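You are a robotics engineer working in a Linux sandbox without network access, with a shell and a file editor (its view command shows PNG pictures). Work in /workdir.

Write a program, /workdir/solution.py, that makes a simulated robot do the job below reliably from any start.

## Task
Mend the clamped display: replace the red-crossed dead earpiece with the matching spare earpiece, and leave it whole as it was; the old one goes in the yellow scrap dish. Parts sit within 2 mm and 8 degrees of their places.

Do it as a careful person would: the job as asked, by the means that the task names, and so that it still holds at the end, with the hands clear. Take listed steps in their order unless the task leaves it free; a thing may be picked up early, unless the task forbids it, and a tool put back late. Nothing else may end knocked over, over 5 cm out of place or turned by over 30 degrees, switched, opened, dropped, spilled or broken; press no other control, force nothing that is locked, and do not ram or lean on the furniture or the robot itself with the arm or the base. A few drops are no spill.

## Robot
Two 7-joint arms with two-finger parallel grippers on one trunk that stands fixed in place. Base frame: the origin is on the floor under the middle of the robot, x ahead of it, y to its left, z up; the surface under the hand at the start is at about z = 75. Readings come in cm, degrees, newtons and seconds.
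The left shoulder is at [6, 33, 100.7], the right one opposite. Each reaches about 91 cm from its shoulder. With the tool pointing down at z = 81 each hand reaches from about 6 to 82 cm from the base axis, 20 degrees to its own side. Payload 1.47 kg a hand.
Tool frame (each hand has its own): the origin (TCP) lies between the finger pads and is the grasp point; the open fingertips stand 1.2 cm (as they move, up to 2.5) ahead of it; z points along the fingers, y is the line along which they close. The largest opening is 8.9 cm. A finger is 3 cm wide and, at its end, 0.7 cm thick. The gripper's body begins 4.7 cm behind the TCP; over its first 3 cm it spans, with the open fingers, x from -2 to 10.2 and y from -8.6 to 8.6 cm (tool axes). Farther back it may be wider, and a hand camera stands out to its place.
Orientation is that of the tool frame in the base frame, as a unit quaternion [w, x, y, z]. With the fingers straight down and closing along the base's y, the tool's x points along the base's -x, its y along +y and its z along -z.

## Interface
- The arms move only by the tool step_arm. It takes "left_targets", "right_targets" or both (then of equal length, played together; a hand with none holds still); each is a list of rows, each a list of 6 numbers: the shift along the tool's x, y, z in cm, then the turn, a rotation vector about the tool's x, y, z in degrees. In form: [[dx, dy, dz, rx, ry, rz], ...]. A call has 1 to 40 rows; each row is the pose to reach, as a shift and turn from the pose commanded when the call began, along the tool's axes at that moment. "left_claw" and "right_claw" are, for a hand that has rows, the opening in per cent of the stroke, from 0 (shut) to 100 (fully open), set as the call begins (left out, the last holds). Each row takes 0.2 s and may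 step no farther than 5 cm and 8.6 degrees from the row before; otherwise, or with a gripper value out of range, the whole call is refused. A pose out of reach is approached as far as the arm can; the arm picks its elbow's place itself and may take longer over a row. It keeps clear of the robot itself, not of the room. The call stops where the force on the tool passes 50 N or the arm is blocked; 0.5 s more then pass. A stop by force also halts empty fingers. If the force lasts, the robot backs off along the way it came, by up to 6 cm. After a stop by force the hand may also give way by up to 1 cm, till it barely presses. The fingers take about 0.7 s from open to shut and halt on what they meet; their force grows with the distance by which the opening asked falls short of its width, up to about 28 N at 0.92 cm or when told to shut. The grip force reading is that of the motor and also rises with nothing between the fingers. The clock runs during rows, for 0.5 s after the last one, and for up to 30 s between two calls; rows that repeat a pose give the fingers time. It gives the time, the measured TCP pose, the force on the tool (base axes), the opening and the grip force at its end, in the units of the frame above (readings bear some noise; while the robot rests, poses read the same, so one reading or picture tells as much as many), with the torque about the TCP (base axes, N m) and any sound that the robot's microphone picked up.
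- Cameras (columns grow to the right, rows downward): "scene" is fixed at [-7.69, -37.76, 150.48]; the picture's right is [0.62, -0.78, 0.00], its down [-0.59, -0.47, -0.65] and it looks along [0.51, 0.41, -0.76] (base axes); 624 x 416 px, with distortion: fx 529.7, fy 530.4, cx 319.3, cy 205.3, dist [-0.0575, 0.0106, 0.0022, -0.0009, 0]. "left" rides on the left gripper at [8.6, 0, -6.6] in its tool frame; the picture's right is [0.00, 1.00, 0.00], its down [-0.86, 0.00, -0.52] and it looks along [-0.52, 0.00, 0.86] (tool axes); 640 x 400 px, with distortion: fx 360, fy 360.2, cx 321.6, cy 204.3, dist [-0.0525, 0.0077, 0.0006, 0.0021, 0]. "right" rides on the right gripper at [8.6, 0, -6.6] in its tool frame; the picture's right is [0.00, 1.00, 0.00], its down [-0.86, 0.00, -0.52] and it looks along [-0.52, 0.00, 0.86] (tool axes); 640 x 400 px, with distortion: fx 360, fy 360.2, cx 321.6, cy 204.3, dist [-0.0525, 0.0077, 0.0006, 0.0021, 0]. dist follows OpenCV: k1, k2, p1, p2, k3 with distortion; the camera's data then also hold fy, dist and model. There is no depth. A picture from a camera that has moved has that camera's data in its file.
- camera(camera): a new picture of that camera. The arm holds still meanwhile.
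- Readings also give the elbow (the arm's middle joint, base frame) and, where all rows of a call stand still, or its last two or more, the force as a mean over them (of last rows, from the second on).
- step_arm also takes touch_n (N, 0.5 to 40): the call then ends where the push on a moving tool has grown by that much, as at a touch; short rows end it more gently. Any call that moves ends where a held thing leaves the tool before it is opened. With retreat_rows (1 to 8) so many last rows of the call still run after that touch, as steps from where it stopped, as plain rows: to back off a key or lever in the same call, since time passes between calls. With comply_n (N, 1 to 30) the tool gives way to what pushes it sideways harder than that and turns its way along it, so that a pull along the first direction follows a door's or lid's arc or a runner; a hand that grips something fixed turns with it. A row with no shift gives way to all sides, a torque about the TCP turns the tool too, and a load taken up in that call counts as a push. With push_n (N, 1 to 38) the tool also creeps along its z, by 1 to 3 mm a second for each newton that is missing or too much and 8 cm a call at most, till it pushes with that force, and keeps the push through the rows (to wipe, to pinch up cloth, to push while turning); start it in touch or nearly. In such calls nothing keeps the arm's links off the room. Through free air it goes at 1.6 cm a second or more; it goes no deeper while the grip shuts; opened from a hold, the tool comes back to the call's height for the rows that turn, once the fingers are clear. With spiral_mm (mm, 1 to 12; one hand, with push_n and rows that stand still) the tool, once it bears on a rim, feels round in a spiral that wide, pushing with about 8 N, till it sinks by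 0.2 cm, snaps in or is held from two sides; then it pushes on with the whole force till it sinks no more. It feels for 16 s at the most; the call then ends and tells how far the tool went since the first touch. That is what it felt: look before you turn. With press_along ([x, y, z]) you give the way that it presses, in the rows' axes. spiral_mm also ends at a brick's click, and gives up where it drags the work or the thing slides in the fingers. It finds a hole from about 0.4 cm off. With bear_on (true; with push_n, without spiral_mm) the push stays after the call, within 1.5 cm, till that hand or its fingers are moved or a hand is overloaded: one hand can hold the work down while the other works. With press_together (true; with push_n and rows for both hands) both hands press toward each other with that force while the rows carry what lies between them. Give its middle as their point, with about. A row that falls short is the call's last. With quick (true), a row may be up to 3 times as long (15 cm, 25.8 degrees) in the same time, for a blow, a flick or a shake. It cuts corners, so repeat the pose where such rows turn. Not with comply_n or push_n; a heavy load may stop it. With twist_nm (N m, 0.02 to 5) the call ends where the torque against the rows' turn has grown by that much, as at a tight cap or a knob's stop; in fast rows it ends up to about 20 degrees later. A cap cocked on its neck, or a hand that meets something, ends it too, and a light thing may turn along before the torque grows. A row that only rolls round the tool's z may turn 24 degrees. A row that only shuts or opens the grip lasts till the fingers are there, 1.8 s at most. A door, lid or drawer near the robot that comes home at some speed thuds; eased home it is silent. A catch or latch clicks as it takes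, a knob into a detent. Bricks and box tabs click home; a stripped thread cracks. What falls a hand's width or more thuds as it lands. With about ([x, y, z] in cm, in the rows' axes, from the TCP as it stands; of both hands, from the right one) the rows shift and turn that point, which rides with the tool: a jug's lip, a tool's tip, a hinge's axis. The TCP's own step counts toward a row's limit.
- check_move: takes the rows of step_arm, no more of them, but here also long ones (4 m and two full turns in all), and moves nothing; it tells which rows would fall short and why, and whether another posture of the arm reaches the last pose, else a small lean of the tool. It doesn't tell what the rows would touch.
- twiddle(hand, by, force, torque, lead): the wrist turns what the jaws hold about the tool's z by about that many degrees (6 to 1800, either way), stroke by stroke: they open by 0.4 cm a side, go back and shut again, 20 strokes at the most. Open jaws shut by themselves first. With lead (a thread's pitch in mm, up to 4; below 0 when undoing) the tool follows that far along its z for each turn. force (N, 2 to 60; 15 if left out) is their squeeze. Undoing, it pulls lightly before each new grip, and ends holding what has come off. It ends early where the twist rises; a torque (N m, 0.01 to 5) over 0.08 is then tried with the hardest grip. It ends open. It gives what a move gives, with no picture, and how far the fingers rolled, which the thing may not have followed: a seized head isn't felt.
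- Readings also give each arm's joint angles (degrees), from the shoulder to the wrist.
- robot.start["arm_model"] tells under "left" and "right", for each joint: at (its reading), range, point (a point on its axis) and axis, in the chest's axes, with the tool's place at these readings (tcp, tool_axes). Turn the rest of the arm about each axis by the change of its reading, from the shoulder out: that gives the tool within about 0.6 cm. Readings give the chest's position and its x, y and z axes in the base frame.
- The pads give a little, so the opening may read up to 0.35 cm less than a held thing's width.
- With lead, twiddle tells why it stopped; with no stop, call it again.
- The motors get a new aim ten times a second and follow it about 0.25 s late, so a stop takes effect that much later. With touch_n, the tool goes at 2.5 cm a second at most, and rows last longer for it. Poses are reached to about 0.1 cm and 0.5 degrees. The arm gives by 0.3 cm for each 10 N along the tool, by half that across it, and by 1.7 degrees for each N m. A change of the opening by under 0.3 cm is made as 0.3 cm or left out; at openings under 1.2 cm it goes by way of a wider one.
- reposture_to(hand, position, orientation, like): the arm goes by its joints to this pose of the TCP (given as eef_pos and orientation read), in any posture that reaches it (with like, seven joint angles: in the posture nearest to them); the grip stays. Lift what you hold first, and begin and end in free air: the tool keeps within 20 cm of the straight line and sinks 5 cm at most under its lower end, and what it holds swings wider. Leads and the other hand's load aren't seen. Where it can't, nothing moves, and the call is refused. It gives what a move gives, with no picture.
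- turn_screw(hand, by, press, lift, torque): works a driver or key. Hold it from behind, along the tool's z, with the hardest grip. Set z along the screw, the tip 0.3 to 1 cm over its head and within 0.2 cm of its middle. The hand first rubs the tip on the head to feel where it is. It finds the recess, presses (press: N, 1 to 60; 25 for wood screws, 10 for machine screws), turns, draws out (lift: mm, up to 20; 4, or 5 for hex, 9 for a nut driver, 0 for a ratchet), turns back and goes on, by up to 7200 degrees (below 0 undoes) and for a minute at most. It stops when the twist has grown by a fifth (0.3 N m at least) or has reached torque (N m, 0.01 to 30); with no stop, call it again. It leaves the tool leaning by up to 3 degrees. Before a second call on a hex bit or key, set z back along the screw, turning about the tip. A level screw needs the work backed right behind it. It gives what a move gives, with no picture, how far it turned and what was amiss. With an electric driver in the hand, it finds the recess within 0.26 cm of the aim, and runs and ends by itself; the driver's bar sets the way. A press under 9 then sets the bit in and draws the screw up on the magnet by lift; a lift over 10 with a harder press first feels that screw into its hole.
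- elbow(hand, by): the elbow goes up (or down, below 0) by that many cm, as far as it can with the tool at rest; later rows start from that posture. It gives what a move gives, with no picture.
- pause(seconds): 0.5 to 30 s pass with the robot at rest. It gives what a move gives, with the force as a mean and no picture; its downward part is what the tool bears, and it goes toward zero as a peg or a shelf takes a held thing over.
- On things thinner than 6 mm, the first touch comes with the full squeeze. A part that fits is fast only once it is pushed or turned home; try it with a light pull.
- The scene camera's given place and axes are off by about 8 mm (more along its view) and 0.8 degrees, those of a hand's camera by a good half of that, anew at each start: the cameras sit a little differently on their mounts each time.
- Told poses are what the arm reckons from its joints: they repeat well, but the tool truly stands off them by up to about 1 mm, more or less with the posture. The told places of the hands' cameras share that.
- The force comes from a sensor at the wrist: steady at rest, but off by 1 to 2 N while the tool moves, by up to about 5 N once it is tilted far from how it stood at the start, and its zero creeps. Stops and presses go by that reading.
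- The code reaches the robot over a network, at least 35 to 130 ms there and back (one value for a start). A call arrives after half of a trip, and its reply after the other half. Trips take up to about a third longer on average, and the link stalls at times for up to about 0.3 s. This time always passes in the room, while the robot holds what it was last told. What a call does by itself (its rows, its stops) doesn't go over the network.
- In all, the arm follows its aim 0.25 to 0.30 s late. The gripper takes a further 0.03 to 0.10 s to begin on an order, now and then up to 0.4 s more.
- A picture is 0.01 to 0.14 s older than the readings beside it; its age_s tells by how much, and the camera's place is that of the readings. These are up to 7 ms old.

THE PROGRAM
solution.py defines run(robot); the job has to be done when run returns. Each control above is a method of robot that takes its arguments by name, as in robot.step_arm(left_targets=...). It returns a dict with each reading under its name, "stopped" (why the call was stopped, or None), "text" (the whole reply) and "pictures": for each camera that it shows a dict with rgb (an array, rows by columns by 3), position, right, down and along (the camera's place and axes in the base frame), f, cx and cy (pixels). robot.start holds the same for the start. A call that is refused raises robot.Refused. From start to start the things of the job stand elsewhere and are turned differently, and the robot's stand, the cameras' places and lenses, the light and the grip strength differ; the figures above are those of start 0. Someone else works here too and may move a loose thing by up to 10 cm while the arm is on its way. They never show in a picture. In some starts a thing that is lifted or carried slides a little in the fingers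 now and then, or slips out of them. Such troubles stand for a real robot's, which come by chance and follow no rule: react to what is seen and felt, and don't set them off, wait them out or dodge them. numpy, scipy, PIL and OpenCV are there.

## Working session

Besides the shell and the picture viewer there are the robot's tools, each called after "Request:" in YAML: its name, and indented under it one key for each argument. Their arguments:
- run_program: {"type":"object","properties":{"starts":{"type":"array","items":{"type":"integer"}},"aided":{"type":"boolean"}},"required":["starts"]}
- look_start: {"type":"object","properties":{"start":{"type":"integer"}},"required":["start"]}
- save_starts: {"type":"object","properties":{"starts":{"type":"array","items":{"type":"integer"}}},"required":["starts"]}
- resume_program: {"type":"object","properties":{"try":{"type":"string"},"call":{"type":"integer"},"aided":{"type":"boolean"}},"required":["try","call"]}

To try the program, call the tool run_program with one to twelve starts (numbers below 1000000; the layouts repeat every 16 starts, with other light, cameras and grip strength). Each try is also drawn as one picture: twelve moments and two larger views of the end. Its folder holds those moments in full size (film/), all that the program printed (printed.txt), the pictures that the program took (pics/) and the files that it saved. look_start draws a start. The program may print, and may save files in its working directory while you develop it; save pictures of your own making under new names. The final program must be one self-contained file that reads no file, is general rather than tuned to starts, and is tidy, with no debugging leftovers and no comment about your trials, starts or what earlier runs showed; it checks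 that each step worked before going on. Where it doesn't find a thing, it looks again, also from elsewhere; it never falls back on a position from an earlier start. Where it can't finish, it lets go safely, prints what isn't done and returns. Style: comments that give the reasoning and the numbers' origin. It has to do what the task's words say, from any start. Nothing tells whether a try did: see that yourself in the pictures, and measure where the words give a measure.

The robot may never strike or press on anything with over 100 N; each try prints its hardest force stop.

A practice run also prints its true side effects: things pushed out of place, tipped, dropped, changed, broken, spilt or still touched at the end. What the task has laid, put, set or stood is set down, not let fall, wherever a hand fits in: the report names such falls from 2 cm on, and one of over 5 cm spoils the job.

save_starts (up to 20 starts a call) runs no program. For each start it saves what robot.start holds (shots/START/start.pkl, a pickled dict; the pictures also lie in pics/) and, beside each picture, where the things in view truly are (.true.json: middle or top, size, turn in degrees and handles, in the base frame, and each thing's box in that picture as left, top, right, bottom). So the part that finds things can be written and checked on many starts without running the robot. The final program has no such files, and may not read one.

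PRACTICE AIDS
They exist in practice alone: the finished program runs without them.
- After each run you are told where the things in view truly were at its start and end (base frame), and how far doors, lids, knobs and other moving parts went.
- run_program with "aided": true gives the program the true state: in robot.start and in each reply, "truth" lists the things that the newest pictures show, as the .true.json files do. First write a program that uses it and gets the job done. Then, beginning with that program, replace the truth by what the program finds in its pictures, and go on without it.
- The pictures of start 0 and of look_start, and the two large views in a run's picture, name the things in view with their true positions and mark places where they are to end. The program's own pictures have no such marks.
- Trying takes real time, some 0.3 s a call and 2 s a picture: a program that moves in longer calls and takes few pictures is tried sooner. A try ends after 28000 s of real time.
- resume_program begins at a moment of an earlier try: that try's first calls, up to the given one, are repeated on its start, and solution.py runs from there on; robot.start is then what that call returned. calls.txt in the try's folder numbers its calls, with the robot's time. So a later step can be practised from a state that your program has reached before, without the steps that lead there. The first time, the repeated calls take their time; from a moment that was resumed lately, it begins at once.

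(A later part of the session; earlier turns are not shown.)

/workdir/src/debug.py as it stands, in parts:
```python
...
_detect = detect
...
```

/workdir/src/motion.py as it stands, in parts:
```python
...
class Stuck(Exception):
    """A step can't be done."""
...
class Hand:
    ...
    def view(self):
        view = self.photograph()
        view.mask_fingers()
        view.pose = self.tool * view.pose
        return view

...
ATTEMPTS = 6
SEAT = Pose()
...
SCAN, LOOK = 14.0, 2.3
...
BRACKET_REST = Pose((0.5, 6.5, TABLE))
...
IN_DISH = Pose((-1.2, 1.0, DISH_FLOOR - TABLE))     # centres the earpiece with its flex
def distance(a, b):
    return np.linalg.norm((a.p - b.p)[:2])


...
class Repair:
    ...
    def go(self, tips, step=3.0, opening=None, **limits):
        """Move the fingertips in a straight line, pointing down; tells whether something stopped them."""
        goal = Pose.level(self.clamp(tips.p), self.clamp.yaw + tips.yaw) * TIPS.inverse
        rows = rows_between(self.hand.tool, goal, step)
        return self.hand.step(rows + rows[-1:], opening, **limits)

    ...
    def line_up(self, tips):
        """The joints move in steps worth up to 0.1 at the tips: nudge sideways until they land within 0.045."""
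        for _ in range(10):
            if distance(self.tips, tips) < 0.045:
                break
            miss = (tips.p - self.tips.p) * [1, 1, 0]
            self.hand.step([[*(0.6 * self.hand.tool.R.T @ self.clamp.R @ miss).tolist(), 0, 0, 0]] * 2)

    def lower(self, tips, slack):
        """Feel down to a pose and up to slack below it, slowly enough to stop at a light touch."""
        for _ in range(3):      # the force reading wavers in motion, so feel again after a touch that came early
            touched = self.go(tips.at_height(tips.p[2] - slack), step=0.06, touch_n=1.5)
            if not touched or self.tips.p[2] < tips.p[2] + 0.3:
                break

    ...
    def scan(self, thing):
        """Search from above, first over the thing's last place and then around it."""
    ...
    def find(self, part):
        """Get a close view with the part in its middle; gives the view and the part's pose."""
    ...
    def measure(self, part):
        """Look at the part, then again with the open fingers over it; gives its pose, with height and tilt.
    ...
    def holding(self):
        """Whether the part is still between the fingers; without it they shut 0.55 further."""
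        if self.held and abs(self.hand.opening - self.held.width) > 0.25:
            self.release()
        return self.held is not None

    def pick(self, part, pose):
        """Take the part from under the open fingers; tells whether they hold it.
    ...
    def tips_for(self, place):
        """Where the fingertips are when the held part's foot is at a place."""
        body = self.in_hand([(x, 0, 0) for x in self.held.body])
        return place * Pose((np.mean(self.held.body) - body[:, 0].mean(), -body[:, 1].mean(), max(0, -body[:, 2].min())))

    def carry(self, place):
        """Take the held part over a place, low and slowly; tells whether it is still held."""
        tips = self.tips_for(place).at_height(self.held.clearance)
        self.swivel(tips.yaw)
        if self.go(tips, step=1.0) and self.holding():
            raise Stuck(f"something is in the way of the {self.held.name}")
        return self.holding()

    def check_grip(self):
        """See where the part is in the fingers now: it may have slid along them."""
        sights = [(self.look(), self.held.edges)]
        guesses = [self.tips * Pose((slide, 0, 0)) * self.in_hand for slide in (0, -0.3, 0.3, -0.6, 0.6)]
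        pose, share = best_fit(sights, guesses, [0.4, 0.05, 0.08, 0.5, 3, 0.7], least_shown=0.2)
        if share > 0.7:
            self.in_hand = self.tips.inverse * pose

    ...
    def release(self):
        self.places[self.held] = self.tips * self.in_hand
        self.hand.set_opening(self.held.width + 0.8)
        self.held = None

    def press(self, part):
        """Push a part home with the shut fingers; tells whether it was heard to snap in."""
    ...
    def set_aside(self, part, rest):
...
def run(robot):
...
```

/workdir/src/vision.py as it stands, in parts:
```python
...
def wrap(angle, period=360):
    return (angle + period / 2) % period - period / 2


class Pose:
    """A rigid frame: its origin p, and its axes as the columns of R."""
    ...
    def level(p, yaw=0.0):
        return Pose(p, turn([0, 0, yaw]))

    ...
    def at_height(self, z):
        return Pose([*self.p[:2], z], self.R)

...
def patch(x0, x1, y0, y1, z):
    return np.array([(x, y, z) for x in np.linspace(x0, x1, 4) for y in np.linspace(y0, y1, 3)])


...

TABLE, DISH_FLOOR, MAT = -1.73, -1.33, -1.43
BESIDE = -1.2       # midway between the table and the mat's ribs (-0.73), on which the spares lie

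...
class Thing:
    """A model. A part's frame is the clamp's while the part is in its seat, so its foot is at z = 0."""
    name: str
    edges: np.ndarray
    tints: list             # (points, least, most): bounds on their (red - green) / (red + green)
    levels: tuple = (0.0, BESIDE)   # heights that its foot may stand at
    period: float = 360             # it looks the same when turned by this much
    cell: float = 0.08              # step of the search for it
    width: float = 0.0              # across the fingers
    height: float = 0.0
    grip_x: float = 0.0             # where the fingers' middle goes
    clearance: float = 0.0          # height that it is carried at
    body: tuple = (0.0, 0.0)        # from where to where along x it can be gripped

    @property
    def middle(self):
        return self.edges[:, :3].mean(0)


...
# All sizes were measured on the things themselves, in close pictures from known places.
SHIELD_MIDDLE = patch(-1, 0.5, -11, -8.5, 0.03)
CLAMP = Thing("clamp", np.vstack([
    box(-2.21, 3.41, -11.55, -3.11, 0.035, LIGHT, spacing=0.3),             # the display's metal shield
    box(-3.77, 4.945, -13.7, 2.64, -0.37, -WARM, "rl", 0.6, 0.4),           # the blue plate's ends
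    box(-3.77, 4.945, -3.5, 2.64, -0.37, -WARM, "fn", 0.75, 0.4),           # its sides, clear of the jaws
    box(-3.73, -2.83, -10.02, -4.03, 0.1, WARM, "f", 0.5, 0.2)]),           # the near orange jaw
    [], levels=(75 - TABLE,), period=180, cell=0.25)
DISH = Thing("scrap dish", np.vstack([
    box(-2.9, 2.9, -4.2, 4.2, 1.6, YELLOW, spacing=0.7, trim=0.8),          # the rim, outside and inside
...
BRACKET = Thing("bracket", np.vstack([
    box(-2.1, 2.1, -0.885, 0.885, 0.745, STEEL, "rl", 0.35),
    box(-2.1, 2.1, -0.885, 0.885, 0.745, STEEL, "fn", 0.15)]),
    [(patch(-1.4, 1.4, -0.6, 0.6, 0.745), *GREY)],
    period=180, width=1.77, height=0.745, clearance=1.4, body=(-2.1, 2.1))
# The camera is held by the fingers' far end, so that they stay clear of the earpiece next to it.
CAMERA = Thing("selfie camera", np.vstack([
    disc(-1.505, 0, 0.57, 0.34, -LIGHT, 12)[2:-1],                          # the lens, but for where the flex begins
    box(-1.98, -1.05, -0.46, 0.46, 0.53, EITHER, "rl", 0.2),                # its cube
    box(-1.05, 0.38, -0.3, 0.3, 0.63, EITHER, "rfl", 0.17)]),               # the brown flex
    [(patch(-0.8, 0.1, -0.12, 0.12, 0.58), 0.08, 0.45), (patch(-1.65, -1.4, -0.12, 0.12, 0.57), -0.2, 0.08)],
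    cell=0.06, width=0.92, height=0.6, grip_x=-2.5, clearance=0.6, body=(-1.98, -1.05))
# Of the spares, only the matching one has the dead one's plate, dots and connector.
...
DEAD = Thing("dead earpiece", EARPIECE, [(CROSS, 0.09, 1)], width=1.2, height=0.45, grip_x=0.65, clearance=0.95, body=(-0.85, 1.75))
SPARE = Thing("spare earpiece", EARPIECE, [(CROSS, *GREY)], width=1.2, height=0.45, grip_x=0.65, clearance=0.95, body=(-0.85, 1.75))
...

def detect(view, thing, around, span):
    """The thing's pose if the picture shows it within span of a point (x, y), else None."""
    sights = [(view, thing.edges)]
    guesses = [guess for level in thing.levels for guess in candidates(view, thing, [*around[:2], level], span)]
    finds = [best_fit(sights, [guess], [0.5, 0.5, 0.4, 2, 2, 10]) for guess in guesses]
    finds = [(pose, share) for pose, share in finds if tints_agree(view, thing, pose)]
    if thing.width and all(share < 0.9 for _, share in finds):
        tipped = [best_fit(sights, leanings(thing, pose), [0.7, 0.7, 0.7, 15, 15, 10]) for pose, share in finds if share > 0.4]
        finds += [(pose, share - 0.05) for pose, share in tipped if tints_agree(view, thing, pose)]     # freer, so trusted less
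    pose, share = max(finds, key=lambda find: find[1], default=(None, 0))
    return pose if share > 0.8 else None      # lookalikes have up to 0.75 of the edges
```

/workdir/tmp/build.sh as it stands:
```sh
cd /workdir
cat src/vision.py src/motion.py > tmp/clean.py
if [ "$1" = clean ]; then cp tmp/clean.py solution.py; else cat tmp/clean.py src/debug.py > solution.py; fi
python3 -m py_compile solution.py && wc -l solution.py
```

```bash
cd /workdir; cat src/motion.py; cat src/debug.py
```

```text
# ---------------------------------------------------------------- the hand

STROKE = 8.9
WIDE = 5.3      # opening for looking: the fingers are out of the way, yet still short enough to clear everything
DOWN = np.diag([-1.0, 1.0, -1.0])
# A frame between the fingertips that is level when they point down. Nearly shut, they touch 2.49 past the TCP.
TIPS = Pose((0, 0, 2.49), DOWN)


class Stuck(Exception):
    """A step can't be done."""


def tool_pose(readings, side):
    w, x, y, z = readings[side + "_orientation"]
    return Pose(readings[side + "_eef_pos"], Rotation.from_quat([x, y, z, w]).as_matrix())


def rows_between(start, goal, step):
    """Rows for step_arm along a straight line, at most step cm and 8 degrees apart."""
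    change = start.inverse * goal
    whole = np.r_[change.p, Rotation.from_matrix(change.R).as_rotvec(degrees=True)]
    count = int(np.clip(np.ceil(max(np.linalg.norm(whole[:3]) / step, np.linalg.norm(whole[3:]) / 8)), 1, 36))
    return [(whole * (i + 1) / count).tolist() for i in range(count)]


class Hand:
    """The right hand and its camera, in the base frame."""

    def __init__(self, robot):
        self.robot, self.readings = robot, robot.start
        self.latched = False    # whether the last sound was a part snapping in, rather than popping out
        self.gain = 1.0         # white balance
        picture = robot.start["pictures"]["right"]
        axes = Rotation.from_matrix(np.c_[picture["right"], picture["down"], picture["along"]]).as_matrix()
        self.mount = self.tool.inverse * Pose(picture["position"], axes)

    @property
    def tool(self):
        return tool_pose(self.readings, "right")

    @property
    def opening(self):
        return self.readings["right_grip_width"]

    def step(self, rows, opening=None, **limits):
        """Play rows; tells whether the call was stopped on the way."""
        if opening is not None:
            limits["right_claw"] = float(100 * opening / STROKE)
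        self.readings = self.robot.step_arm(right_targets=rows, **limits)
        for sound in re.findall("snap|pop", "".join(re.findall("heard:.*", self.readings["text"]))):
            self.latched = sound == "snap"
        return bool(self.readings["stopped"])

    def set_opening(self, opening):
        self.step([[0] * 6] * 2, opening)

    def photograph(self):
        """A view whose pose is in the tool's frame."""
        return View(self.robot.camera(camera="right")["pictures"]["right"], self.mount, self.opening, self.gain)

    def view(self):
        view = self.photograph()
        view.mask_fingers()
        view.pose = self.tool * view.pose
        return view

    def calibrate(self):
        """Find where the camera sits from how it sees the fingers at two openings; tells whether that worked.

        Its given place is off by some 0.5 cm, five times the play in the pockets.
        """
        sights = []
        for opening in (WIDE, 2.0):
            self.set_opening(opening)
            sights.append((self.photograph(), finger_edges(self.opening)))

        doubt, shifts = [0.6, 0.6, 0.6, 0.4, 0.4, 0.4], (0, -0.4, 0.4, -0.8, 0.8, -1.2, 1.2)
        fingers, _ = best_fit(sights, [Pose(self.mount.R @ [a, b, 0]) for a in shifts for b in shifts], doubt, (12, 8, 4, 2))
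        fingers, share = best_fit(sights, [fingers], doubt, (3, 2, 2))
        if share < 0.8:
            return False
        self.mount = fingers.inverse * self.mount
        return True


# ---------------------------------------------------------------- the job

ATTEMPTS = 6
SEAT = Pose()
# Heights of the fingertips. Nothing around the clamp stands higher than 0.8.
SCAN, LOOK = 14.0, 2.3
HOVER = 0.7        # over a part's top
FARTHEST = 7.0      # beyond this x the hand would come near the machines behind the clamp
# The bracket waits on the free table to the left. The camera tumbles if it falls far, so it waits on the
# display's shield; it lies at the far side there, which leaves the near side as a lane for the dead earpiece.
BRACKET_REST = Pose((0.5, 6.5, TABLE))
CAMERA_REST = Pose((4.3, -6.0, 0.03))
LANE = Pose((-2.0, -8.5, 0))
IN_DISH = Pose((-1.2, 1.0, DISH_FLOOR - TABLE))     # centres the earpiece with its flex


def distance(a, b):
    return np.linalg.norm((a.p - b.p)[:2])


def on_clamp(point):
    return -3.9 < point[0] < 5.1 and -13.8 < point[1] < 2.8


def grip_on(part, pose):
    """Where the fingertips go to take a part: beside its body, at the height of its lowest end."""
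    ends = pose([(x, 0, 0) for x in part.body])
    x = part.grip_x
    if abs(pose.R[2, 0]) > 0.2:     # it leans on something, which the 3.2 wide fingers have to miss
        x = np.mean(part.body) - 1.1 * np.sign(pose.R[2, 0])
    return Pose.level([*pose((x, 0, part.height / 2))[:2], ends[:, 2].min()], pose.yaw)


class Repair:
    def __init__(self, robot):
        self.robot, self.hand = robot, Hand(robot)
        self.clamp = Pose()     # in the base frame
        self.held = None        # the part in the fingers
        self.in_hand = None     # its pose in the fingertips' frame
        # Where to look first: where each thing was last seen or put. The mat is in front of the clamp,
        # and the dish to the right of it.
        self.places = {BRACKET: SEAT, CAMERA: SEAT, DEAD: SEAT, SPARE: Pose((-9, 0, BESIDE)), DISH: Pose((-4, -22, TABLE))}

    # -------- moving

    @property
    def tips(self):
        return self.clamp.inverse * self.hand.tool * TIPS

    def go(self, tips, step=3.0, opening=None, **limits):
        """Move the fingertips in a straight line, pointing down; tells whether something stopped them."""
        goal = Pose.level(self.clamp(tips.p), self.clamp.yaw + tips.yaw) * TIPS.inverse
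        rows = rows_between(self.hand.tool, goal, step)
        return self.hand.step(rows + rows[-1:], opening, **limits)

    def travel(self, tips, opening=None):
        """Go somewhere with an empty hand, above everything."""
        if self.tips.p[2] < LOOK - 0.3:
            self.go(self.tips.at_height(LOOK))
        self.swivel(tips.yaw)
        self.go(tips.at_height(max(tips.p[2], LOOK)), opening=opening)
        if tips.p[2] < LOOK:
            self.go(tips, step=1.0, touch_n=6)

    def swivel(self, yaw):
        """The wrist's range ends some 60 degrees to the left, so lead turns that would pass it the other way."""
        now, then = (wrap(angle + 125) - 125 for angle in (self.tips.yaw, yaw))
        if abs(then - now) > 170:
            self.go(Pose.level(self.tips.p, (now + then) / 2))

    def line_up(self, tips):
        """The joints move in steps worth up to 0.1 at the tips: nudge sideways until they land within 0.045."""
        for _ in range(10):
            if distance(self.tips, tips) < 0.045:
                break
            miss = (tips.p - self.tips.p) * [1, 1, 0]
            self.hand.step([[*(0.6 * self.hand.tool.R.T @ self.clamp.R @ miss).tolist(), 0, 0, 0]] * 2)

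    def lower(self, tips, slack):
        """Feel down to a pose and up to slack below it, slowly enough to stop at a light touch."""
        for _ in range(3):      # the force reading wavers in motion, so feel again after a touch that came early
            touched = self.go(tips.at_height(tips.p[2] - slack), step=0.06, touch_n=1.5)
            if not touched or self.tips.p[2] < tips.p[2] + 0.3:
                break

    # -------- looking

    def look(self):
        """A view whose pose is in the clamp's frame. Where it shows most of the clamp, that frame is renewed."""
        view = self.hand.view()
        seen = fit([(view, CLAMP.edges)], self.clamp, [0.3, 0.3, 0.3, 0.6, 0.6, 0.6], (9, 6, 4, 3, 2))
        if support(view, CLAMP.edges, seen) > 0.8:
            self.clamp = seen
        view.pose = self.clamp.inverse * view.pose
        return view

    def note(self, thing, pose):
        """Remember a find; of two turns that look alike, take the one nearer to the last."""
        change = pose.yaw - self.places[thing].yaw
        self.places[thing] = pose * Pose.level((0, 0, 0), wrap(change, thing.period) - change)
        return self.places[thing]

    def scan(self, thing):
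        """Search from above, first over the thing's last place and then around it."""
        x, y, _ = self.places[thing].p
        for dx, dy in ((1, 0), (-7, 0), (9, 0), (-3, 14), (-3, -14), (-15, 0), (7, 14), (7, -14)):
            self.travel(Pose((min(x + dx, FARTHEST), y + dy, SCAN)), WIDE)
            pose = detect(self.look(), thing, self.tips.p, 15)
            if pose:
                return self.note(thing, pose)
        raise Stuck(f"the {thing.name} is nowhere to be seen")

    def find(self, part):
        """Get a close view with the part in its middle; gives the view and the part's pose."""
        for _ in range(ATTEMPTS):
            last = self.places[part]
            x, y, _ = last([part.grip_x, 0, 0])
            self.travel(Pose((min(x + 4, FARTHEST), y, LOOK)), WIDE)    # the camera looks down 4 behind the fingers
            view = self.look()
            pose = detect(view, part, last(part.middle), 6)
            if not pose:
                self.scan(part)
            elif distance(self.note(part, pose), last) < 2:
                return view, self.places[part]
        raise Stuck(f"the {part.name} doesn't show clearly")

    def measure(self, part):
        """Look at the part, then again with the open fingers over it; gives its pose, with height and tilt.

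        If the two views disagree, the part was moved in between, and it starts over.
        """
        for _ in range(ATTEMPTS):
            far, pose = self.find(part)
            grip = grip_on(part, pose)
            self.travel(grip.at_height(pose(part.middle)[2] + HOVER), part.width + 0.8)
            sights = [(far, part.edges), (self.look(), part.edges)]
            # One view leaves the distance unsure, so the guesses lie along its line of sight.
            ray = pose(part.middle) - far.pose.p
            guesses = [Pose(pose.p + stretch * ray, pose.R) for stretch in (0, -0.04, 0.04)]
            both, share = best_fit(sights, guesses, [0.5, 0.5, 0.5, 6, 6, 5], (9, 6, 4, 3, 2, 2), 0.4)
            if share > 0.7:
                return self.note(part, both)
        raise Stuck(f"the {part.name} can't be measured")

    # -------- handling

    def holding(self):
        """Whether the part is still between the fingers; without it they shut 0.55 further."""
        if self.held and abs(self.hand.opening - self.held.width) > 0.25:
            self.release()
        return self.held is not None

    def pick(self, part, pose):
        """Take the part from under the open fingers; tells whether they hold it.

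        The pads end 0.2 above the fingertips and the parts are thin, so the tips have to rest on what the part
        lies on. A spare's rib is narrower than the spare; there they stop level with its foot.
        """
        grip = grip_on(part, pose)
        on_rib = not on_clamp(grip.p) and grip.p[2] > MAT + 0.35
        self.go(grip.at_height(self.tips.p[2]))
        self.go(grip.at_height(grip.p[2] + 0.5), step=0.3, touch_n=4)
        self.lower(grip, 0.0 if on_rib else 0.5)
        self.hand.set_opening(part.width - 0.55)
        seen = self.tips.inverse * pose     # closing centres the part and squares it up, but leaves its pitch
        self.held, self.in_hand = part, Pose(seen.p * [1, 0, 1], turn([0, -np.degrees(np.arcsin(seen.R[2, 0])), 0]))
        if self.holding():
            self.go(self.tips.at_height(part.clearance), step=0.25)
        return self.holding()

    def tips_for(self, place):
        """Where the fingertips are when the held part's foot is at a place."""
        body = self.in_hand([(x, 0, 0) for x in self.held.body])
        return place * Pose((np.mean(self.held.body) - body[:, 0].mean(), -body[:, 1].mean(), max(0, -body[:, 2].min())))

    def carry(self, place):
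        """Take the held part over a place, low and slowly; tells whether it is still held."""
        tips = self.tips_for(place).at_height(self.held.clearance)
        self.swivel(tips.yaw)
        if self.go(tips, step=1.0) and self.holding():
            raise Stuck(f"something is in the way of the {self.held.name}")
        return self.holding()

    def check_grip(self):
        """See where the part is in the fingers now: it may have slid along them."""
        sights = [(self.look(), self.held.edges)]
        guesses = [self.tips * Pose((slide, 0, 0)) * self.in_hand for slide in (0, -0.3, 0.3, -0.6, 0.6)]
        pose, share = best_fit(sights, guesses, [0.4, 0.05, 0.08, 0.5, 3, 0.7], least_shown=0.2)
        if share > 0.7:
            self.in_hand = self.tips.inverse * pose

    def put(self, place, exact=False):
        """Set the held part down at a place under the hand, and let go."""
        tips = self.tips_for(place)
        self.go(tips.at_height(tips.p[2] + 0.5), step=0.3, touch_n=4)
        self.lower(tips, 0.5)
        if exact:
            self.line_up(tips)
        self.release()

    def release(self):
        self.places[self.held] = self.tips * self.in_hand
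        self.hand.set_opening(self.held.width + 0.8)
        self.held = None

    def press(self, part):
        """Push a part home with the shut fingers; tells whether it was heard to snap in."""
        top = Pose((part.grip_x, 0, part.height))
        self.go(top.at_height(part.height + 0.9), opening=0)
        self.lower(top, 0.4)
        self.hand.step([[0] * 6] * 8, push_n=20)
        self.go(top.at_height(LOOK + 0.7))      # the push leaves the aim 0.7 under the tool
        return self.hand.latched

    # -------- the steps

    def find_clamp(self):
        left = tool_pose(self.robot.start, "left")
        self.robot.step_arm(left_targets=rows_between(left, Pose((35, 33, 108), left.R), 4))     # out of the way
        # With the elbow out to the side the wrist is at the end of its range over the bench, so choose the posture.
        self.hand.readings = self.robot.reposture_to(hand="right", position=[44, -15, 103], orientation=[0, 0, 1, 0],
                                                     like=[24, 1, -2, 115, 0, 64, -158])
        for x, y in ((44, -15), (54, -15), (36, -15), (48, 5), (48, -35)):
            self.go(Pose((x, y, 100.5)))
            clamp = detect(self.hand.view(), CLAMP, (x + 6, y), 28)
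            if clamp:
                break
        else:
            raise Stuck("the clamp is nowhere to be seen")
        self.clamp = Pose.level([*clamp.p[:2], CLAMP.levels[0]], clamp.yaw)
        for spot in ((-3, 11, 3), (-3, 17, 4), (-12, 20, 4)):      # bare table, for the fingers to stand out against
            self.travel(Pose(spot))
            if self.hand.calibrate():
                break
        else:
            raise Stuck("the fingers don't show clearly enough to aim them")
        self.travel(Pose((5, -3, 5)), WIDE)
        view = self.hand.view()
        clamp = detect(view, CLAMP, self.clamp(CLAMP.middle), 3)
        if not clamp:
            raise Stuck("the clamp doesn't show clearly")
        self.clamp = clamp
        grey = view.mean_colour(self.clamp(SHIELD_MIDDLE))
        self.hand.gain = grey.mean() / grey

    def find_supplies(self):
        """Make sure of the spare and the dish before anything is taken apart."""
        self.scan(SPARE)
        self.scan(DISH)

    def set_aside(self, part, rest):
        for _ in range(ATTEMPTS):
            pose = self.measure(part)
            if self.pick(part, pose) and self.carry(rest):
                self.put(rest)
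                if distance(self.find(part)[1], SEAT) > 4.5:
                    return
        raise Stuck(f"the {part.name} doesn't come away")

    def scrap(self):
        """Lay the dead earpiece in the dish."""
        for _ in range(ATTEMPTS):
            pose = self.measure(DEAD)
            if not self.pick(DEAD, pose) or (distance(pose, SEAT) < 1 and not self.carry(LANE)):
                continue
            for _ in range(3):      # follow the dish if it has been moved meanwhile
                dish = self.places[DISH]
                place = dish * Pose.level((0, 0, 0), wrap(dish.yaw, 90) - dish.yaw) * IN_DISH
                if not self.carry(place):
                    break
                seen = detect(self.look(), DISH, dish.p, 12)
                if not seen or distance(self.note(DISH, seen), dish) < 0.3:
                    break
            if self.held:
                self.put(place)
            pose, dish = self.find(DEAD)[1], self.scan(DISH)
            if (abs((dish.inverse * pose)(DEAD.edges[:, :3])[:, :2]) < [2.9, 4.2]).all():
                return
        raise Stuck("the dead earpiece doesn't get into the dish")

    def install(self, part, snaps):
        """Put a part in its seat, and press it home if it is one that snaps in."""
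        for _ in range(ATTEMPTS + 2):
            pose = self.measure(part)
            middle = pose(part.middle) - part.middle
            # Within the pocket's play. On the pocket's wall a part stands 0.15 higher or leans by 6 degrees;
            # one that snaps in waits as high until it is pressed.
            placed = abs(middle[:2]).max() < 0.14 and abs(pose.yaw) < 4
            if placed and not snaps and middle[2] < 0.11 and pose.tilt < 3:
                return
            if placed and snaps and (self.hand.latched or self.press(part)):
                pose = self.measure(part)
                if self.hand.latched and distance(pose, SEAT) < 0.18:
                    self.hand.latched = False
                    return
            elif placed and snaps:
                pose = self.measure(part)
            if self.pick(part, pose) and self.carry(SEAT):
                self.check_grip()
                self.put(SEAT, exact=True)
        raise Stuck(f"the {part.name} doesn't go home")

    def withdraw(self):
        """Set down whatever is still held, and lift the hand clear."""
        if self.holding():
            self.go(self.tips.at_height(TABLE - 0.3), step=0.1, touch_n=2)
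            self.release()
        self.go(self.tips.at_height(max(self.tips.p[2], SCAN)))


def run(robot):
    job = Repair(robot)
    steps = [("find the clamp", job.find_clamp),
             ("find the spare and the dish", job.find_supplies),
             ("take off the bracket", lambda: job.set_aside(BRACKET, BRACKET_REST)),
             ("take out the selfie camera", lambda: job.set_aside(CAMERA, CAMERA_REST)),
             ("lay the dead earpiece in the dish", job.scrap),
             ("put in the spare earpiece", lambda: job.install(SPARE, snaps=False)),
             ("press the selfie camera back in", lambda: job.install(CAMERA, snaps=True)),
             ("press the bracket back on", lambda: job.install(BRACKET, snaps=True))]
    for number, (_, step) in enumerate(steps):
        try:
            step()
        except (Stuck, robot.Refused) as reason:
            print(f"Stopped: {reason}. Not done: " + "; ".join(name for name, _ in steps[number:]) + ".")
            break
    else:
        print("The earpiece is replaced.")
    job.withdraw()


# ======== development log
import pickle as _pk, time as _time
np.set_printoptions(precision=2, suppress=True, linewidth=200)
_LOG = open('log.txt', 'w'); _N = [0]; _J = []; _C = [0]
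def _log(*a): print(*a, file=_LOG, flush=True)
def _f(x):
    if isinstance(x, Pose):
        rv = Rotation.from_matrix(turn([0, 0, -x.yaw]) @ x.R).as_rotvec(degrees=True)
        return f"<{x.p[0]:.2f},{x.p[1]:.2f},{x.p[2]:.2f} y{x.yaw:.1f} r{rv[0]:.1f} p{rv[1]:.1f}>"
    if isinstance(x, Thing): return x.name
    if isinstance(x, View): return 'view'
    if isinstance(x, tuple): return ' '.join(map(_f, x))
    return str(x)
def _trace(owner, name, enter=False):
    old = getattr(owner, name)
    def new(*a, **k):
        if enter: _log('>>', name, _f(a[1:]))
        r = old(*a, **k)
        _log('  <', name, _f(a[1:]), '=', _f(r), *(['in_hand', _f(a[0].in_hand)] if name in ('pick', 'check_grip') else []))
        return r
    setattr(owner, name, new)
for _n in 'scan find measure pick carry check_grip put press'.split(): _trace(Repair, _n)
for _n in 'set_aside scrap install find_clamp'.split(): _trace(Repair, _n, True)
_trace(Hand, 'calibrate')
_step = Hand.step
def _s(self, rows, opening=None, **k):
    r = _step(self, rows, opening, **k); R = self.readings; _C[0] += 1
    txt = [l[:17] if 'changed by' in l else l[:160] for l in R['text'].split('\n') if not l.startswith(('left_', 'right_', 'time', 'chest', 'truth', 'right joints'))]
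    _log(f"      {R['time_s']:.1f} n{len(rows)}", _f(_J[0].tips), 'F', R['right_force'], 'w', R['right_grip_width'], k or '', txt or '')
    return r
Hand.step = _s
_init = Repair.__init__
def _i(self, robot): _init(self, robot); _J.append(self)
Repair.__init__ = _i
_photo = Hand.photograph
def _p(self):
    P = self.robot.camera(camera='right')['pictures']['right']; _N[0] += 1
    t = self.tool; m = self.mount; c = _J[0].clamp
    cv2.imwrite(f'v{_N[0]:03d}.png', P['rgb'][:, :, ::-1])
    _pk.dump(dict({k: v for k, v in P.items() if k != 'rgb'}, tool=(t.p, t.R), mount=(m.p, m.R), clamp=(c.p, c.R), w=self.opening, gain=self.gain), open(f'v{_N[0]:03d}.pkl', 'wb'))
    _log('    pic', _N[0])
    return View(P, self.mount, self.opening, self.gain)
Hand.photograph = _p
_support = support; _S = []
def support(*a):
    r = _support(*a); _S.append(r); return r
_look = Repair.look
def _l(self):
    v = _look(self); _log('    clamp', _f(self.clamp), round(_S[-1], 2)); return v
Repair.look = _l
_detect = detect
def detect(*a):
    _S.clear(); r = _detect(*a); _log('    detect', a[1].name, _f(r), np.sort(_S)[::-1][:4]); return r
_bf = best_fit; _B = []
def best_fit(*a, **k):
    r = _bf(*a, **k); _B.append(r[1]); return r
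for _n in ('measure', 'check_grip'):
    def _m(self, *a, _old=getattr(Repair, _n)):
        r = _old(self, *a); _log('    share', round(_B[-1], 2)); return r
    setattr(Repair, _n, _m)
```

```bash
cd /workdir; ls runs | tail -12; d=$(ls -d runs/017* | head -1); ls $d | head -20; grep -n -E "heard|>>" $d/log.txt | cut -c1-220; cat tmp/sum.py; cat tmp/rv.py
```

```text
013_start8
013_start9
014_start13
015_start13
016_start16
016_start17
017_start16
017_start20
017_start21
017_start25
017_start26
017_start29
calls.txt
film
film.png
log.txt
pics
printed.txt
solution.py
v001.pkl
v001.png
v002.pkl
v002.png
v003.pkl
v003.png
v004.pkl
v004.png
v005.pkl
v005.png
v006.pkl
v006.png
v007.pkl
1:>> find_clamp 
25:>> set_aside bracket <0.50,6.50,-1.73 y0.0 r0.0 p0.0>
40:      33.3 n2 <0.02,-0.03,0.03 y-0.2 r0.1 p-0.5> F [-0.4, -0.3, -0.1] w 1.75  ['heard: pop']
56:>> set_aside selfie camera <4.30,-6.00,0.03 y0.0 r0.0 p0.0>
71:      57.8 n2 <-2.44,-0.00,0.14 y-0.1 r0.0 p-0.3> F [-0.8, -0.6, 2.4] w 0.87  ['heard: pop']
87:>> scrap 
128:>> install spare earpiece
174:>> install selfie camera
218:      165.9 n8 <-2.30,0.10,0.46 y-0.1 r0.4 p-0.6> F [-5.9, -4.5, 19.8] w 0.0 {'push_n': 20} ['heard: snap']
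233:>> install bracket
276:      206.9 n8 <-0.02,0.09,0.66 y0.1 r0.7 p-0.1> F [-8.1, -5.1, 20.0] w 0.0 {'push_n': 20} ['heard: snap']
import sys,re,glob
for d in sorted(sum([glob.glob(a) for a in sys.argv[1:]],[])):
    L=open(d+'/log.txt').read().split('\n');ev=[];step=''
    picks=sum('< pick' in l for l in L);pics=sum(l.startswith('    pic') for l in L)
    low=[]
    for i,l in enumerate(L):
        if l.startswith('>>'): step=' '.join(l.split()[1:3])
        if 'left the tool' in l: ev.append(f'[{step}] SLIP '+re.search('<[^>]*>',l)[0])
        elif 'detect' in l and 'None' in l: ev.append(f'[{step}] none {l.split("None")[1].strip()}')
        elif re.search(r'< (pick|press|calibrate).*= False',l): ev.append(f'[{step}] '+l.strip()[:70])
        elif 'out of reach' in l or 'blocked' in l or 'short' in l: ev.append(f'[{step}] '+l.strip()[-120:])
        elif re.search('heard: (?!pop|snap)',l): ev.append(f'[{step}] '+l[l.index('heard'):][:40])
        elif 'detect' in l:
            s=float(re.findall(r'\[([\d.]+)',l)[0])
            if s<.9: low.append(f'{l.split()[1][:3]}{s}')
        elif l.startswith('    share') and float(l.split()[1])<.8: low.append('m'+step[-4:]+l.split()[1])
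    seats=[]
    for k in ('spare','selfie','bracket'):
        m=[l for l in L if l.startswith('  < measure '+k)]
        if m: seats.append(re.search('<([^<>]*) y',m[-1][4:])[1])
    grips=[re.search('in_hand <([^ ]*)',l)[1].split(',')[0] for l in L if 'check_grip' in l]
    print(d.split('/')[-1],'picks',picks,'pics',pics,'seats',seats,'grips',grips,'low',low,open(d+'/printed.txt').read().strip()[-200:].replace('The earpiece is replaced.','OK'))
    for e in ev[:8]: print('      ',e)
"replay helper: views saved by the debug build"
import sys,pickle,glob,time
sys.path.insert(0,'/workdir/tmp')
from clean import *
np.set_printoptions(precision=2,suppress=True,linewidth=170)
def rview(d,n):
    P=pickle.load(open(f'{d}/v{n:03d}.pkl','rb'));P['rgb']=cv2.imread(f'{d}/v{n:03d}.png')[:,:,::-1]
    v=View(P,Pose(*P['mount']),P['w'],P['gain']);v.mask_fingers();v.pose=Pose(*P['tool'])*v.pose
    c=Pose(*P['clamp']);s=fit([(v,CLAMP.edges)],c,[.3,.3,.3,.6,.6,.6],(9,6,4,3,2))
    if support(v,CLAMP.edges,s)>.8:c=s
    v.pose=c.inverse*v.pose;v.tips=c.inverse*Pose(*P['tool'])*TIPS
    return v
def f(x):
    if x is None: return 'None'
    rv=Rotation.from_matrix(turn([0,0,-x.yaw])@x.R).as_rotvec(degrees=True)
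    return f"<{x.p[0]:.2f},{x.p[1]:.2f},{x.p[2]:.2f} y{x.yaw:.1f} r{rv[0]:.1f} p{rv[1]:.1f}>"
def gam(im,g=.6): return (255*(np.clip(im[:,:,::-1],0,255)/255.)**g).astype(np.uint8)
def draw(view,edges,pose,sc=2,half=None):
    im=cv2.resize(gam(view.rgb,.7),None,fx=sc,fy=sc,interpolation=cv2.INTER_CUBIC)
    uv=(view.project(pose(edges[:,:3]))+.5)*sc-.5
    for a in uv: cv2.circle(im,tuple(np.round(a).astype(int)),1,(0,255,0),-1)
    return im if half is None else cv2.getRectSubPix(im,(2*half,2*half),tuple(map(float,uv.mean(0).round())))
```

```bash
cd /workdir; d=$(ls -d runs/017* | head -1); cut -c1-170 $d/log.txt | sed -n 95,215p
```

```text
    pic 14
    clamp <43.08,-7.94,76.63 y-0.1 r-0.1 p0.5> 0.96
  < measure dead earpiece = <0.01,-0.03,0.01 y0.3 r0.2 p-0.0>
    share 1.0
      75.2 n2 <0.73,-0.04,1.15 y0.6 r0.5 p-0.6> F [-0.2, -0.2, -0.4] w 2.01  
      76.5 n4 <0.68,-0.11,0.54 y-0.0 r0.0 p-0.5> F [-0.4, -0.1, -0.1] w 2.01 {'touch_n': 4} 
      79.4 n19 <0.58,0.02,0.02 y-0.0 r0.0 p-0.5> F [-0.5, -0.4, -0.1] w 2.05 {'touch_n': 1.5} ['stopped in row 11']
      80.6 n2 <0.60,0.00,0.19 y0.6 r0.1 p-0.2> F [-1.9, -1.5, 4.2] w 1.22  
      82.2 n5 <0.61,0.01,0.77 y0.6 r0.0 p-0.6> F [-0.3, -0.4, -0.5] w 1.22  
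  < pick dead earpiece <0.01,-0.03,0.01 y0.3 r0.2 p-0.0> = True in_hand <-0.59,-0.00,-0.17 y0.0 r0.0 p0.2>
      84.8 n10 <-1.44,-8.48,0.96 y-0.3 r0.1 p-0.1> F [0.0, -0.1, -0.3] w 1.22  
  < carry <-2.00,-8.50,0.00 y0.0 r0.0 p0.0> = True
      88.0 n13 <-7.81,-18.02,0.92 y21.0 r-0.1 p-0.6> F [-0.3, -0.1, -0.3] w 1.22  
  < carry <-8.35,-18.21,-1.34 y21.1 r-0.8 p-1.2> = True
    pic 15
    clamp <43.08,-7.94,76.63 y-0.1 r-0.1 p0.5> 0.0
    detect scrap dish None [0.48 0.32 0.29 0.25]
      90.3 n7 <-7.80,-18.01,-0.69 y21.4 r-0.2 p-0.6> F [-0.2, -0.1, -0.4] w 1.22 {'touch_n': 4} 
      93.2 n18 <-7.77,-18.03,-1.24 y21.4 r-0.2 p-0.6> F [-0.5, -0.2, 0.2] w 1.22 {'touch_n': 1.5} ['stopped in row 12']
      94.4 n2 <-7.77,-18.03,-1.25 y21.0 r-0.2 p-0.6> F [-0.2, 0.1, -0.4] w 2.05  
  < put <-8.35,-18.21,-1.34 y21.1 r-0.8 p-1.2> = None
      95.6 n3 <-7.76,-18.06,2.29 y20.8 r0.1 p-0.4> F [-0.2, -0.2, -0.2] w 2.05  
      97.0 n4 <-3.69,-17.95,2.31 y0.3 r0.2 p-0.2> F [-0.4, 0.1, -0.4] w 5.32  
    pic 16
    clamp <43.08,-7.94,76.63 y-0.1 r-0.1 p0.5> 0.0
    detect dead earpiece <-8.37,-18.21,-1.32 y21.3 r0.3 p0.2> [1.   1.   0.57 0.51]
  < find dead earpiece = view <-8.37,-18.21,-1.32 y21.3 r0.3 p0.2>
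      99.4 n5 <-6.03,-18.69,14.00 y-0.1 r0.4 p-0.7> F [-0.3, 0.0, -0.5] w 5.32  
    pic 17
    clamp <43.13,-8.15,76.57 y-0.3 r-0.7 p0.4> 0.97
    detect scrap dish <-6.85,-18.66,-1.74 y21.7 r1.0 p-2.0> [1.   0.53 0.51 0.49]
  < scan scrap dish = <-6.85,-18.66,-1.74 y21.7 r1.0 p-2.0>
  < scrap  = None
>> install spare earpiece
      102.2 n9 <-6.40,1.99,2.17 y0.1 r0.6 p-0.2> F [-0.1, -0.1, -0.4] w 5.32  
    pic 18
    clamp <43.11,-8.04,76.56 y-0.3 r-0.3 p0.3> 0.91
    detect spare earpiece <-11.06,2.09,-0.67 y-9.7 r0.1 p0.3> [1.  1.  0.7 0.6]
  < find spare earpiece = view <-11.06,2.09,-0.67 y-9.7 r0.1 p0.3>
      104.0 n3 <-10.42,1.95,2.30 y-9.7 r0.3 p-0.8> F [0.0, 0.0, -0.3] w 2.05  
      105.6 n3 <-10.35,1.97,0.44 y-9.8 r0.2 p-0.2> F [-0.2, -0.1, -0.3] w 2.05 {'touch_n': 6} 
    pic 19
    clamp <43.11,-8.04,76.56 y-0.3 r-0.3 p0.3> 0.0
  < measure spare earpiece = <-11.08,2.10,-0.59 y-9.7 r0.6 p0.7>
    share 0.95
      106.8 n2 <-10.46,2.00,0.47 y-9.8 r0.2 p-0.2> F [-0.1, -0.1, -0.1] w 2.05  
      107.9 n3 <-10.44,1.97,-0.09 y-9.5 r0.7 p-0.1> F [-0.1, -0.1, -0.4] w 2.05 {'touch_n': 4} 
      110.5 n10 <-10.54,1.97,-0.66 y-9.5 r0.1 p-0.3> F [-0.2, -0.1, -0.2] w 2.05 {'touch_n': 1.5} 
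      111.7 n2 <-10.54,1.97,-0.66 y-9.5 r0.1 p-0.3> F [-0.4, 0.0, -0.6] w 1.22  
      113.9 n8 <-10.48,1.95,0.97 y-9.5 r0.7 p-0.3> F [-0.3, 0.2, -0.4] w 1.22  
  < pick spare earpiece <-11.08,2.10,-0.59 y-9.7 r0.6 p0.7> = True in_hand <-0.55,0.00,0.07 y0.0 r0.0 p1.0>
      117.1 n13 <0.53,0.04,1.02 y-0.4 r0.3 p-0.6> F [-0.3, -0.2, -0.3] w 1.22  
  < carry <0.00,0.00,0.00 y0.0 r0.0 p0.0> = True
    pic 20
    clamp <43.08,-7.96,76.64 y-0.1 r-0.1 p0.3> 0.96
  < check_grip  = None in_hand <-0.54,0.02,-0.01 y-0.1 r-0.0 p0.7>
    share 0.86
      118.4 n3 <0.58,-0.09,0.55 y0.5 r0.1 p-0.4> F [-0.3, 0.3, -0.3] w 1.22 {'touch_n': 4} 
      120.7 n18 <0.60,0.01,0.14 y-0.1 r0.0 p-0.4> F [-0.1, -0.2, 0.0] w 1.22 {'touch_n': 1.5} ['stopped in row 8 ']
      121.6 n2 <0.49,0.02,0.13 y-0.1 r0.0 p-0.4> F [-0.3, 0.0, -0.5] w 1.22  
      122.6 n2 <0.60,-0.11,0.13 y-0.1 r0.2 p-0.4> F [-0.3, 0.1, -0.5] w 1.22  
      123.6 n2 <0.48,0.00,0.13 y-0.1 r0.2 p-0.4> F [-0.2, 0.2, -0.4] w 1.22  
      124.6 n2 <0.49,0.00,0.13 y-0.1 r0.2 p-0.4> F [-0.2, 0.2, -0.4] w 1.22  
      125.6 n2 <0.58,-0.01,0.14 y-0.1 r0.0 p-0.4> F [-0.1, 0.1, -0.8] w 1.22  
      126.8 n2 <0.53,-0.01,0.14 y-0.1 r0.1 p-0.1> F [0.0, 0.2, -0.1] w 2.05  
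  < put <0.00,0.00,0.00 y0.0 r0.0 p0.0> = None
      127.8 n2 <0.58,-0.02,2.34 y0.0 r-0.2 p-0.4> F [-0.3, -0.3, -0.5] w 2.05  
      129.0 n3 <4.72,0.02,2.23 y0.0 r0.4 p-0.4> F [-0.5, 0.0, -0.1] w 5.32  
    pic 21
    clamp <43.09,-7.95,76.65 y-0.1 r-0.1 p0.4> 0.95
    detect spare earpiece <-0.04,0.01,0.04 y-0.2 r0.2 p0.5> [1.   1.   0.66 0.6 ]
  < find spare earpiece = view <-0.04,0.01,0.04 y-0.2 r0.2 p0.5>
      130.9 n3 <0.60,0.04,2.37 y-0.0 r0.3 p-0.6> F [-0.1, 0.0, -0.4] w 2.05  
      132.2 n3 <0.57,-0.10,1.11 y-0.6 r-0.3 p0.1> F [-0.1, 0.0, -0.2] w 2.05 {'touch_n': 6} 
    pic 22
    clamp <43.09,-7.99,76.62 y-0.2 r-0.2 p0.4> 0.96
  < measure spare earpiece = <-0.01,0.01,-0.02 y-0.2 r0.4 p-0.3>
    share 1.0
  < install spare earpiece = None
>> install selfie camera
      133.3 n2 <0.56,0.03,2.31 y-0.4 r0.3 p-0.5> F [-0.2, 0.1, -0.8] w 2.05  
      134.7 n4 <5.89,-6.02,2.33 y-0.1 r0.3 p-0.5> F [-0.1, 0.2, 0.0] w 5.32  
    pic 23
    clamp <43.11,-7.93,76.61 y-0.2 r-0.2 p0.2> 0.93
    detect selfie camera <4.29,-6.01,-0.04 y0.5 r-0.1 p-0.1> [1.   0.97 0.72 0.69]
  < find selfie camera = view <4.29,-6.01,-0.04 y0.5 r-0.1 p-0.1>
      136.4 n3 <1.80,-6.05,2.25 y0.5 r0.3 p-0.3> F [0.1, 0.2, -0.5] w 1.71  
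      137.6 n3 <1.77,-6.04,1.31 y0.5 r-0.2 p0.1> F [-0.2, -0.1, -0.2] w 1.71 {'touch_n': 6} 
    pic 24
    clamp <43.11,-7.98,76.58 y-0.1 r-0.3 p0.2> 0.9
  < measure selfie camera = <4.29,-6.02,-0.04 y0.4 r-0.7 p-0.0>
    share 0.95
      138.8 n2 <1.75,-6.09,1.36 y0.4 r0.4 p-0.3> F [-0.5, 0.2, -0.3] w 1.71  
      140.3 n5 <1.79,-6.05,0.41 y0.4 r0.4 p-0.3> F [-0.2, -0.2, -0.2] w 1.71 {'touch_n': 4} 
      142.5 n17 <1.82,-6.01,0.03 y0.4 r0.3 p-0.3> F [-0.3, 0.3, 0.0] w 1.71 {'touch_n': 1.5} ['stopped in row 8 ']
      143.7 n2 <1.81,-6.02,0.03 y0.4 r0.3 p-0.3> F [-0.2, 0.1, -0.4] w 0.87  
      145.1 n4 <1.78,-6.02,0.59 y0.4 r0.3 p-0.3> F [-0.2, -0.1, -0.4] w 0.87  
  < pick selfie camera <4.29,-6.02,-0.04 y0.4 r-0.7 p-0.0> = True in_hand <2.47,-0.00,-0.09 y0.0 r0.0 p0.3>
      147.5 n9 <-2.52,0.05,0.63 y0.4 r0.4 p0.3> F [-0.1, 0.0, -0.5] w 0.87  
  < carry <0.00,0.00,0.00 y0.0 r0.0 p0.0> = True
    pic 25
    clamp <43.09,-7.98,76.60 y-0.0 r-0.2 p0.4> 0.96
  < check_grip  = None in_hand <2.54,-0.01,-0.11 y-0.1 r0.0 p-0.2>
    share 0.93
      148.6 n2 <-2.49,0.05,0.62 y-0.2 r0.2 p-0.5> F [-0.1, -0.1, -0.4] w 0.87 {'touch_n': 4} 
      151.2 n18 <-2.48,-0.06,0.16 y-0.2 r0.2 p-0.5> F [0.0, 0.0, -0.1] w 0.87 {'touch_n': 1.5} ['stopped in row 10']
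      152.2 n2 <-2.52,-0.02,0.18 y-0.2 r0.3 p-0.6> F [1.6, 0.3, -0.4] w 0.87  
      153.4 n2 <-2.52,-0.02,0.18 y-0.2 r0.3 p-0.6> F [-0.3, 0.0, -0.2] w 1.71  
  < put <0.00,0.00,0.00 y0.0 r0.0 p0.0> = None
      154.4 n2 <-2.56,0.05,2.25 y-0.2 r-0.1 p-0.2> F [0.0, -0.1, -0.4] w 1.71  
      155.6 n3 <1.49,-0.06,2.25 y-0.2 r-0.1 p-0.1> F [-0.2, -0.1, -0.5] w 5.32  
    pic 26
    clamp <43.09,-7.97,76.60 y-0.2 r-0.2 p0.4> 0.98
    detect selfie camera <-0.09,-0.01,0.18 y0.3 r-0.0 p0.7> [0.95 0.87 0.72 0.59]
  < find selfie camera = view <-0.09,-0.01,0.18 y0.3 r-0.0 p0.7>
      157.4 n3 <-2.59,0.00,2.37 y0.6 r0.5 p-0.8> F [-0.1, -0.2, -0.3] w 1.71  
      158.5 n2 <-2.60,-0.10,1.44 y0.2 r0.0 p-0.0> F [-0.2, 0.1, -0.3] w 1.71 {'touch_n': 6} 
    pic 27
    clamp <43.11,-7.99,76.63 y-0.2 r-0.3 p0.3> 0.94
  < measure selfie camera = <-0.04,-0.01,0.11 y0.3 r0.4 p0.1>
    share 0.9
```

```bash
cd /workdir; cp src/motion.py tmp/motion_v1.py; cp src/vision.py tmp/vision_v1.py
python3 - <<'EOF'
import re
p='src/motion.py'; s=open(p).read()
def rep(a,b):
    global s
    assert s.count(a)==1,(s.count(a),a)
    s=s.replace(a,b)

rep('''BRACKET_REST = Pose((0.5, 6.5, TABLE))
CAMERA_REST = Pose((4.3, -6.0, 0.03))
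LANE = Pose((-2.0, -8.5, 0))
''','''# Each has a second place, in case the first is taken.
BRACKET_RESTS = Pose((0.5, 6.5, TABLE)), Pose((0.5, 11.0, TABLE))
CAMERA_RESTS = Pose((4.3, -6.0, SHIELD)), Pose((4.3, -9.5, SHIELD))
LANE = Pose((-1.5, -8.5, SHIELD))
''')

rep('''        if share > 0.7:
            self.in_hand = self.tips.inverse * pose

    def put(self, place, exact=False):
        """Set the held part down at a place under the hand, and let go."""
        tips = self.tips_for(place)
        self.go(tips.at_height(tips.p[2] + 0.5), step=0.3, touch_n=4)
        self.lower(tips, 0.5)
        if exact:
            self.line_up(tips)
        self.release()
''','''        if share > 0.6:     # the fingers' shadow takes some of its edges
            self.in_hand = self.tips.inverse * pose

    def put(self, place):
        """Set the held part down at a place under the hand and let go, unless something there is in the way."""
        tips = self.tips_for(place)
        self.go(tips.at_height(tips.p[2] + 0.5), step=0.3, touch_n=4)
        self.lower(tips, 0.5)
        if not self.holding():
            return
        if self.tips.p[2] > tips.p[2] + 0.8:    # more than a pocket is deep: the part would fall from here
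            self.go(self.tips.at_height(max(self.held.clearance, self.tips.p[2] + 0.3)), step=0.25)
            return
        if place is SEAT:
            self.line_up(tips)
        self.release()

    def deliver(self, *places):
        """Bring the held part to the first of these places that is free, unless it slips on the way."""
        for place in places:
            if self.holding() and self.carry(place):
                if place is SEAT:
                    self.check_grip()
                self.put(place)
        if self.holding():
            raise Stuck(f"there is no room to set the {self.held.name} down")
''')

i=s.index('    def set_aside'); j=s.index('def run(robot)')
s=s[:i]+'''    def set_aside(self, part, rests):
        for _ in range(ATTEMPTS):
            if self.pick(part, self.measure(part)):
                self.deliver(*rests)
                if distance(self.find(part)[1], SEAT) > 4.5:      # clear of the fingers' work at the seat
                    return
        raise Stuck(f"the {part.name} doesn't come away")

    def scrap(self):
        """Lay the dead earpiece in the dish. If that has been moved meanwhile, the next round sees it."""
        for _ in range(ATTEMPTS):
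            dish, pose = self.scan(DISH), self.measure(DEAD)
            if (abs((dish.inverse * pose)(DEAD.edges[:, :3])[:, :2]) < DISH_RIM).all():
                return
            square = dish * Pose.level((0, 0, 0), wrap(dish.yaw, 90) - dish.yaw)    # along whichever side is nearer to x
            if self.pick(DEAD, pose) and (distance(pose, SEAT) > 1 or self.carry(LANE)):
                self.deliver(square * IN_DISH, LANE)
        raise Stuck("the dead earpiece doesn't get into the dish")

    def install(self, part):
        """Put a part in its seat, and press it home if it is one that snaps in."""
        self.hand.latched = pressed = False
        for _ in range(2 * ATTEMPTS):
            pose = self.measure(part)
            if not in_pocket(part, pose, self.hand.latched) or (pressed and not self.hand.latched):
                pressed = False
                if self.pick(part, pose):
                    self.deliver(SEAT)
            elif part.snaps and not self.hand.latched:
                pressed = True
                self.press(part)
            else:
                return
        raise Stuck(f"the {part.name} doesn't go home")

    def withdraw(self):
        """Set down whatever is still held, and lift the hand clear."""
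        if self.holding():
            self.go(self.tips.at_height(TABLE - 0.3), step=0.1, touch_n=2)
            self.release()
        self.go(self.tips.at_height(max(self.tips.p[2], SCAN)))


'''+s[j:]
rep('job.set_aside(BRACKET, BRACKET_REST)','job.set_aside(BRACKET, BRACKET_RESTS)')
rep('job.set_aside(CAMERA, CAMERA_REST)','job.set_aside(CAMERA, CAMERA_RESTS)')
rep('job.install(SPARE, snaps=False)','job.install(SPARE)')
rep('job.install(CAMERA, snaps=True)','job.install(CAMERA)')
rep('job.install(BRACKET, snaps=True)','job.install(BRACKET)')
rep('''class Repair:
''','''def in_pocket(part, pose, latched):
    """Whether a part lies in its seat: within the pocket's play of 0.1, plus what the measurement may err by."""
    x, y, z = pose(part.middle) - part.middle
    # On the pocket's wall a part stands 0.15 higher or leans by 6 degrees; one that snaps in waits as high until pressed.
    sunk = part.snaps or (z < 0.11 and pose.tilt < 3)
    return max(abs(x), abs(y)) < (0.18 if latched else 0.14) and abs(pose.yaw) < 4 and sunk


class Repair:
''')
rep('''        """Push a part home with the shut fingers; tells whether it was heard to snap in."""''','''        """Push a part home with the shut fingers."""''')
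rep('''      # the push leaves the aim 0.7 under the tool
        return self.hand.latched
''','''      # the push leaves the aim 0.7 under the tool
''')
rep('''((44, -15), (54, -15), (36, -15), (48, 5), (48, -35))''','''((44, -15), (36, -15), (54, -15), (48, 5), (48, -35))''')
rep('''            clamp = detect(self.hand.view(), CLAMP, (x + 6, y), 28)
''','''            clamp = detect(self.hand.view(), CLAMP, (x + 6, y), 28, least=0.7)     # from afar; checked from close by below
''')
open(p,'w').write(s)

p='src/vision.py'; s=open(p).read()
rep('''def detect(view, thing, around, span):
    """The thing's pose if the picture shows it within span of a point (x, y), else None."""''','''def detect(view, thing, around, span, least=0.8):
    """The thing's pose if the picture shows it within span of a point (x, y), else None.

    It has to have the least share of its edges: mostly, true finds have over 0.9 and lookalikes under 0.75.
    """''')
rep('''    return pose if share > 0.8 else None      # lookalikes have up to 0.75 of the edges''','''    return pose if share > least else None''')
rep('''TABLE, DISH_FLOOR, MAT = -1.73, -1.33, -1.43
''','''TABLE, DISH_FLOOR, MAT, SHIELD = -1.73, -1.33, -1.43, 0.03
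''')
rep('''    body: tuple = (0.0, 0.0)        # from where to where along x it can be gripped
''','''    body: tuple = (0.0, 0.0)        # from where to where along x it can be gripped
    snaps: bool = False             # whether it has to be pressed home
''')
rep('''clearance=1.4, body=(-2.1, 2.1))''','''clearance=1.4, body=(-2.1, 2.1), snaps=True)''')
rep('''body=(-1.98, -1.05))''','''body=(-1.98, -1.05), snaps=True)''')
rep('''patch(-1, 0.5, -11, -8.5, 0.03)''','''patch(-1, 0.5, -11, -8.5, SHIELD)''')
rep('''DISH = Thing(''','''DISH_RIM = (2.9, 4.2)
DISH = Thing(''')
open(p,'w').write(s)

p='src/debug.py'; s=open(p).read()
rep('''def detect(*a):
    _S.clear(); r = _detect(*a);''','''def detect(*a, **k):
    _S.clear(); r = _detect(*a, **k);''')
open(p,'w').write(s)
EOF
bash tmp/build.sh; grep -n "def find_supplies" -A5 src/motion.py
```

```text
826 solution.py
357:    def find_supplies(self):
358-        """Make sure of the spare and the dish before anything is taken apart."""
359-        self.scan(SPARE)
360-        self.scan(DISH)
361-
362-    def set_aside(self, part, rests):
```

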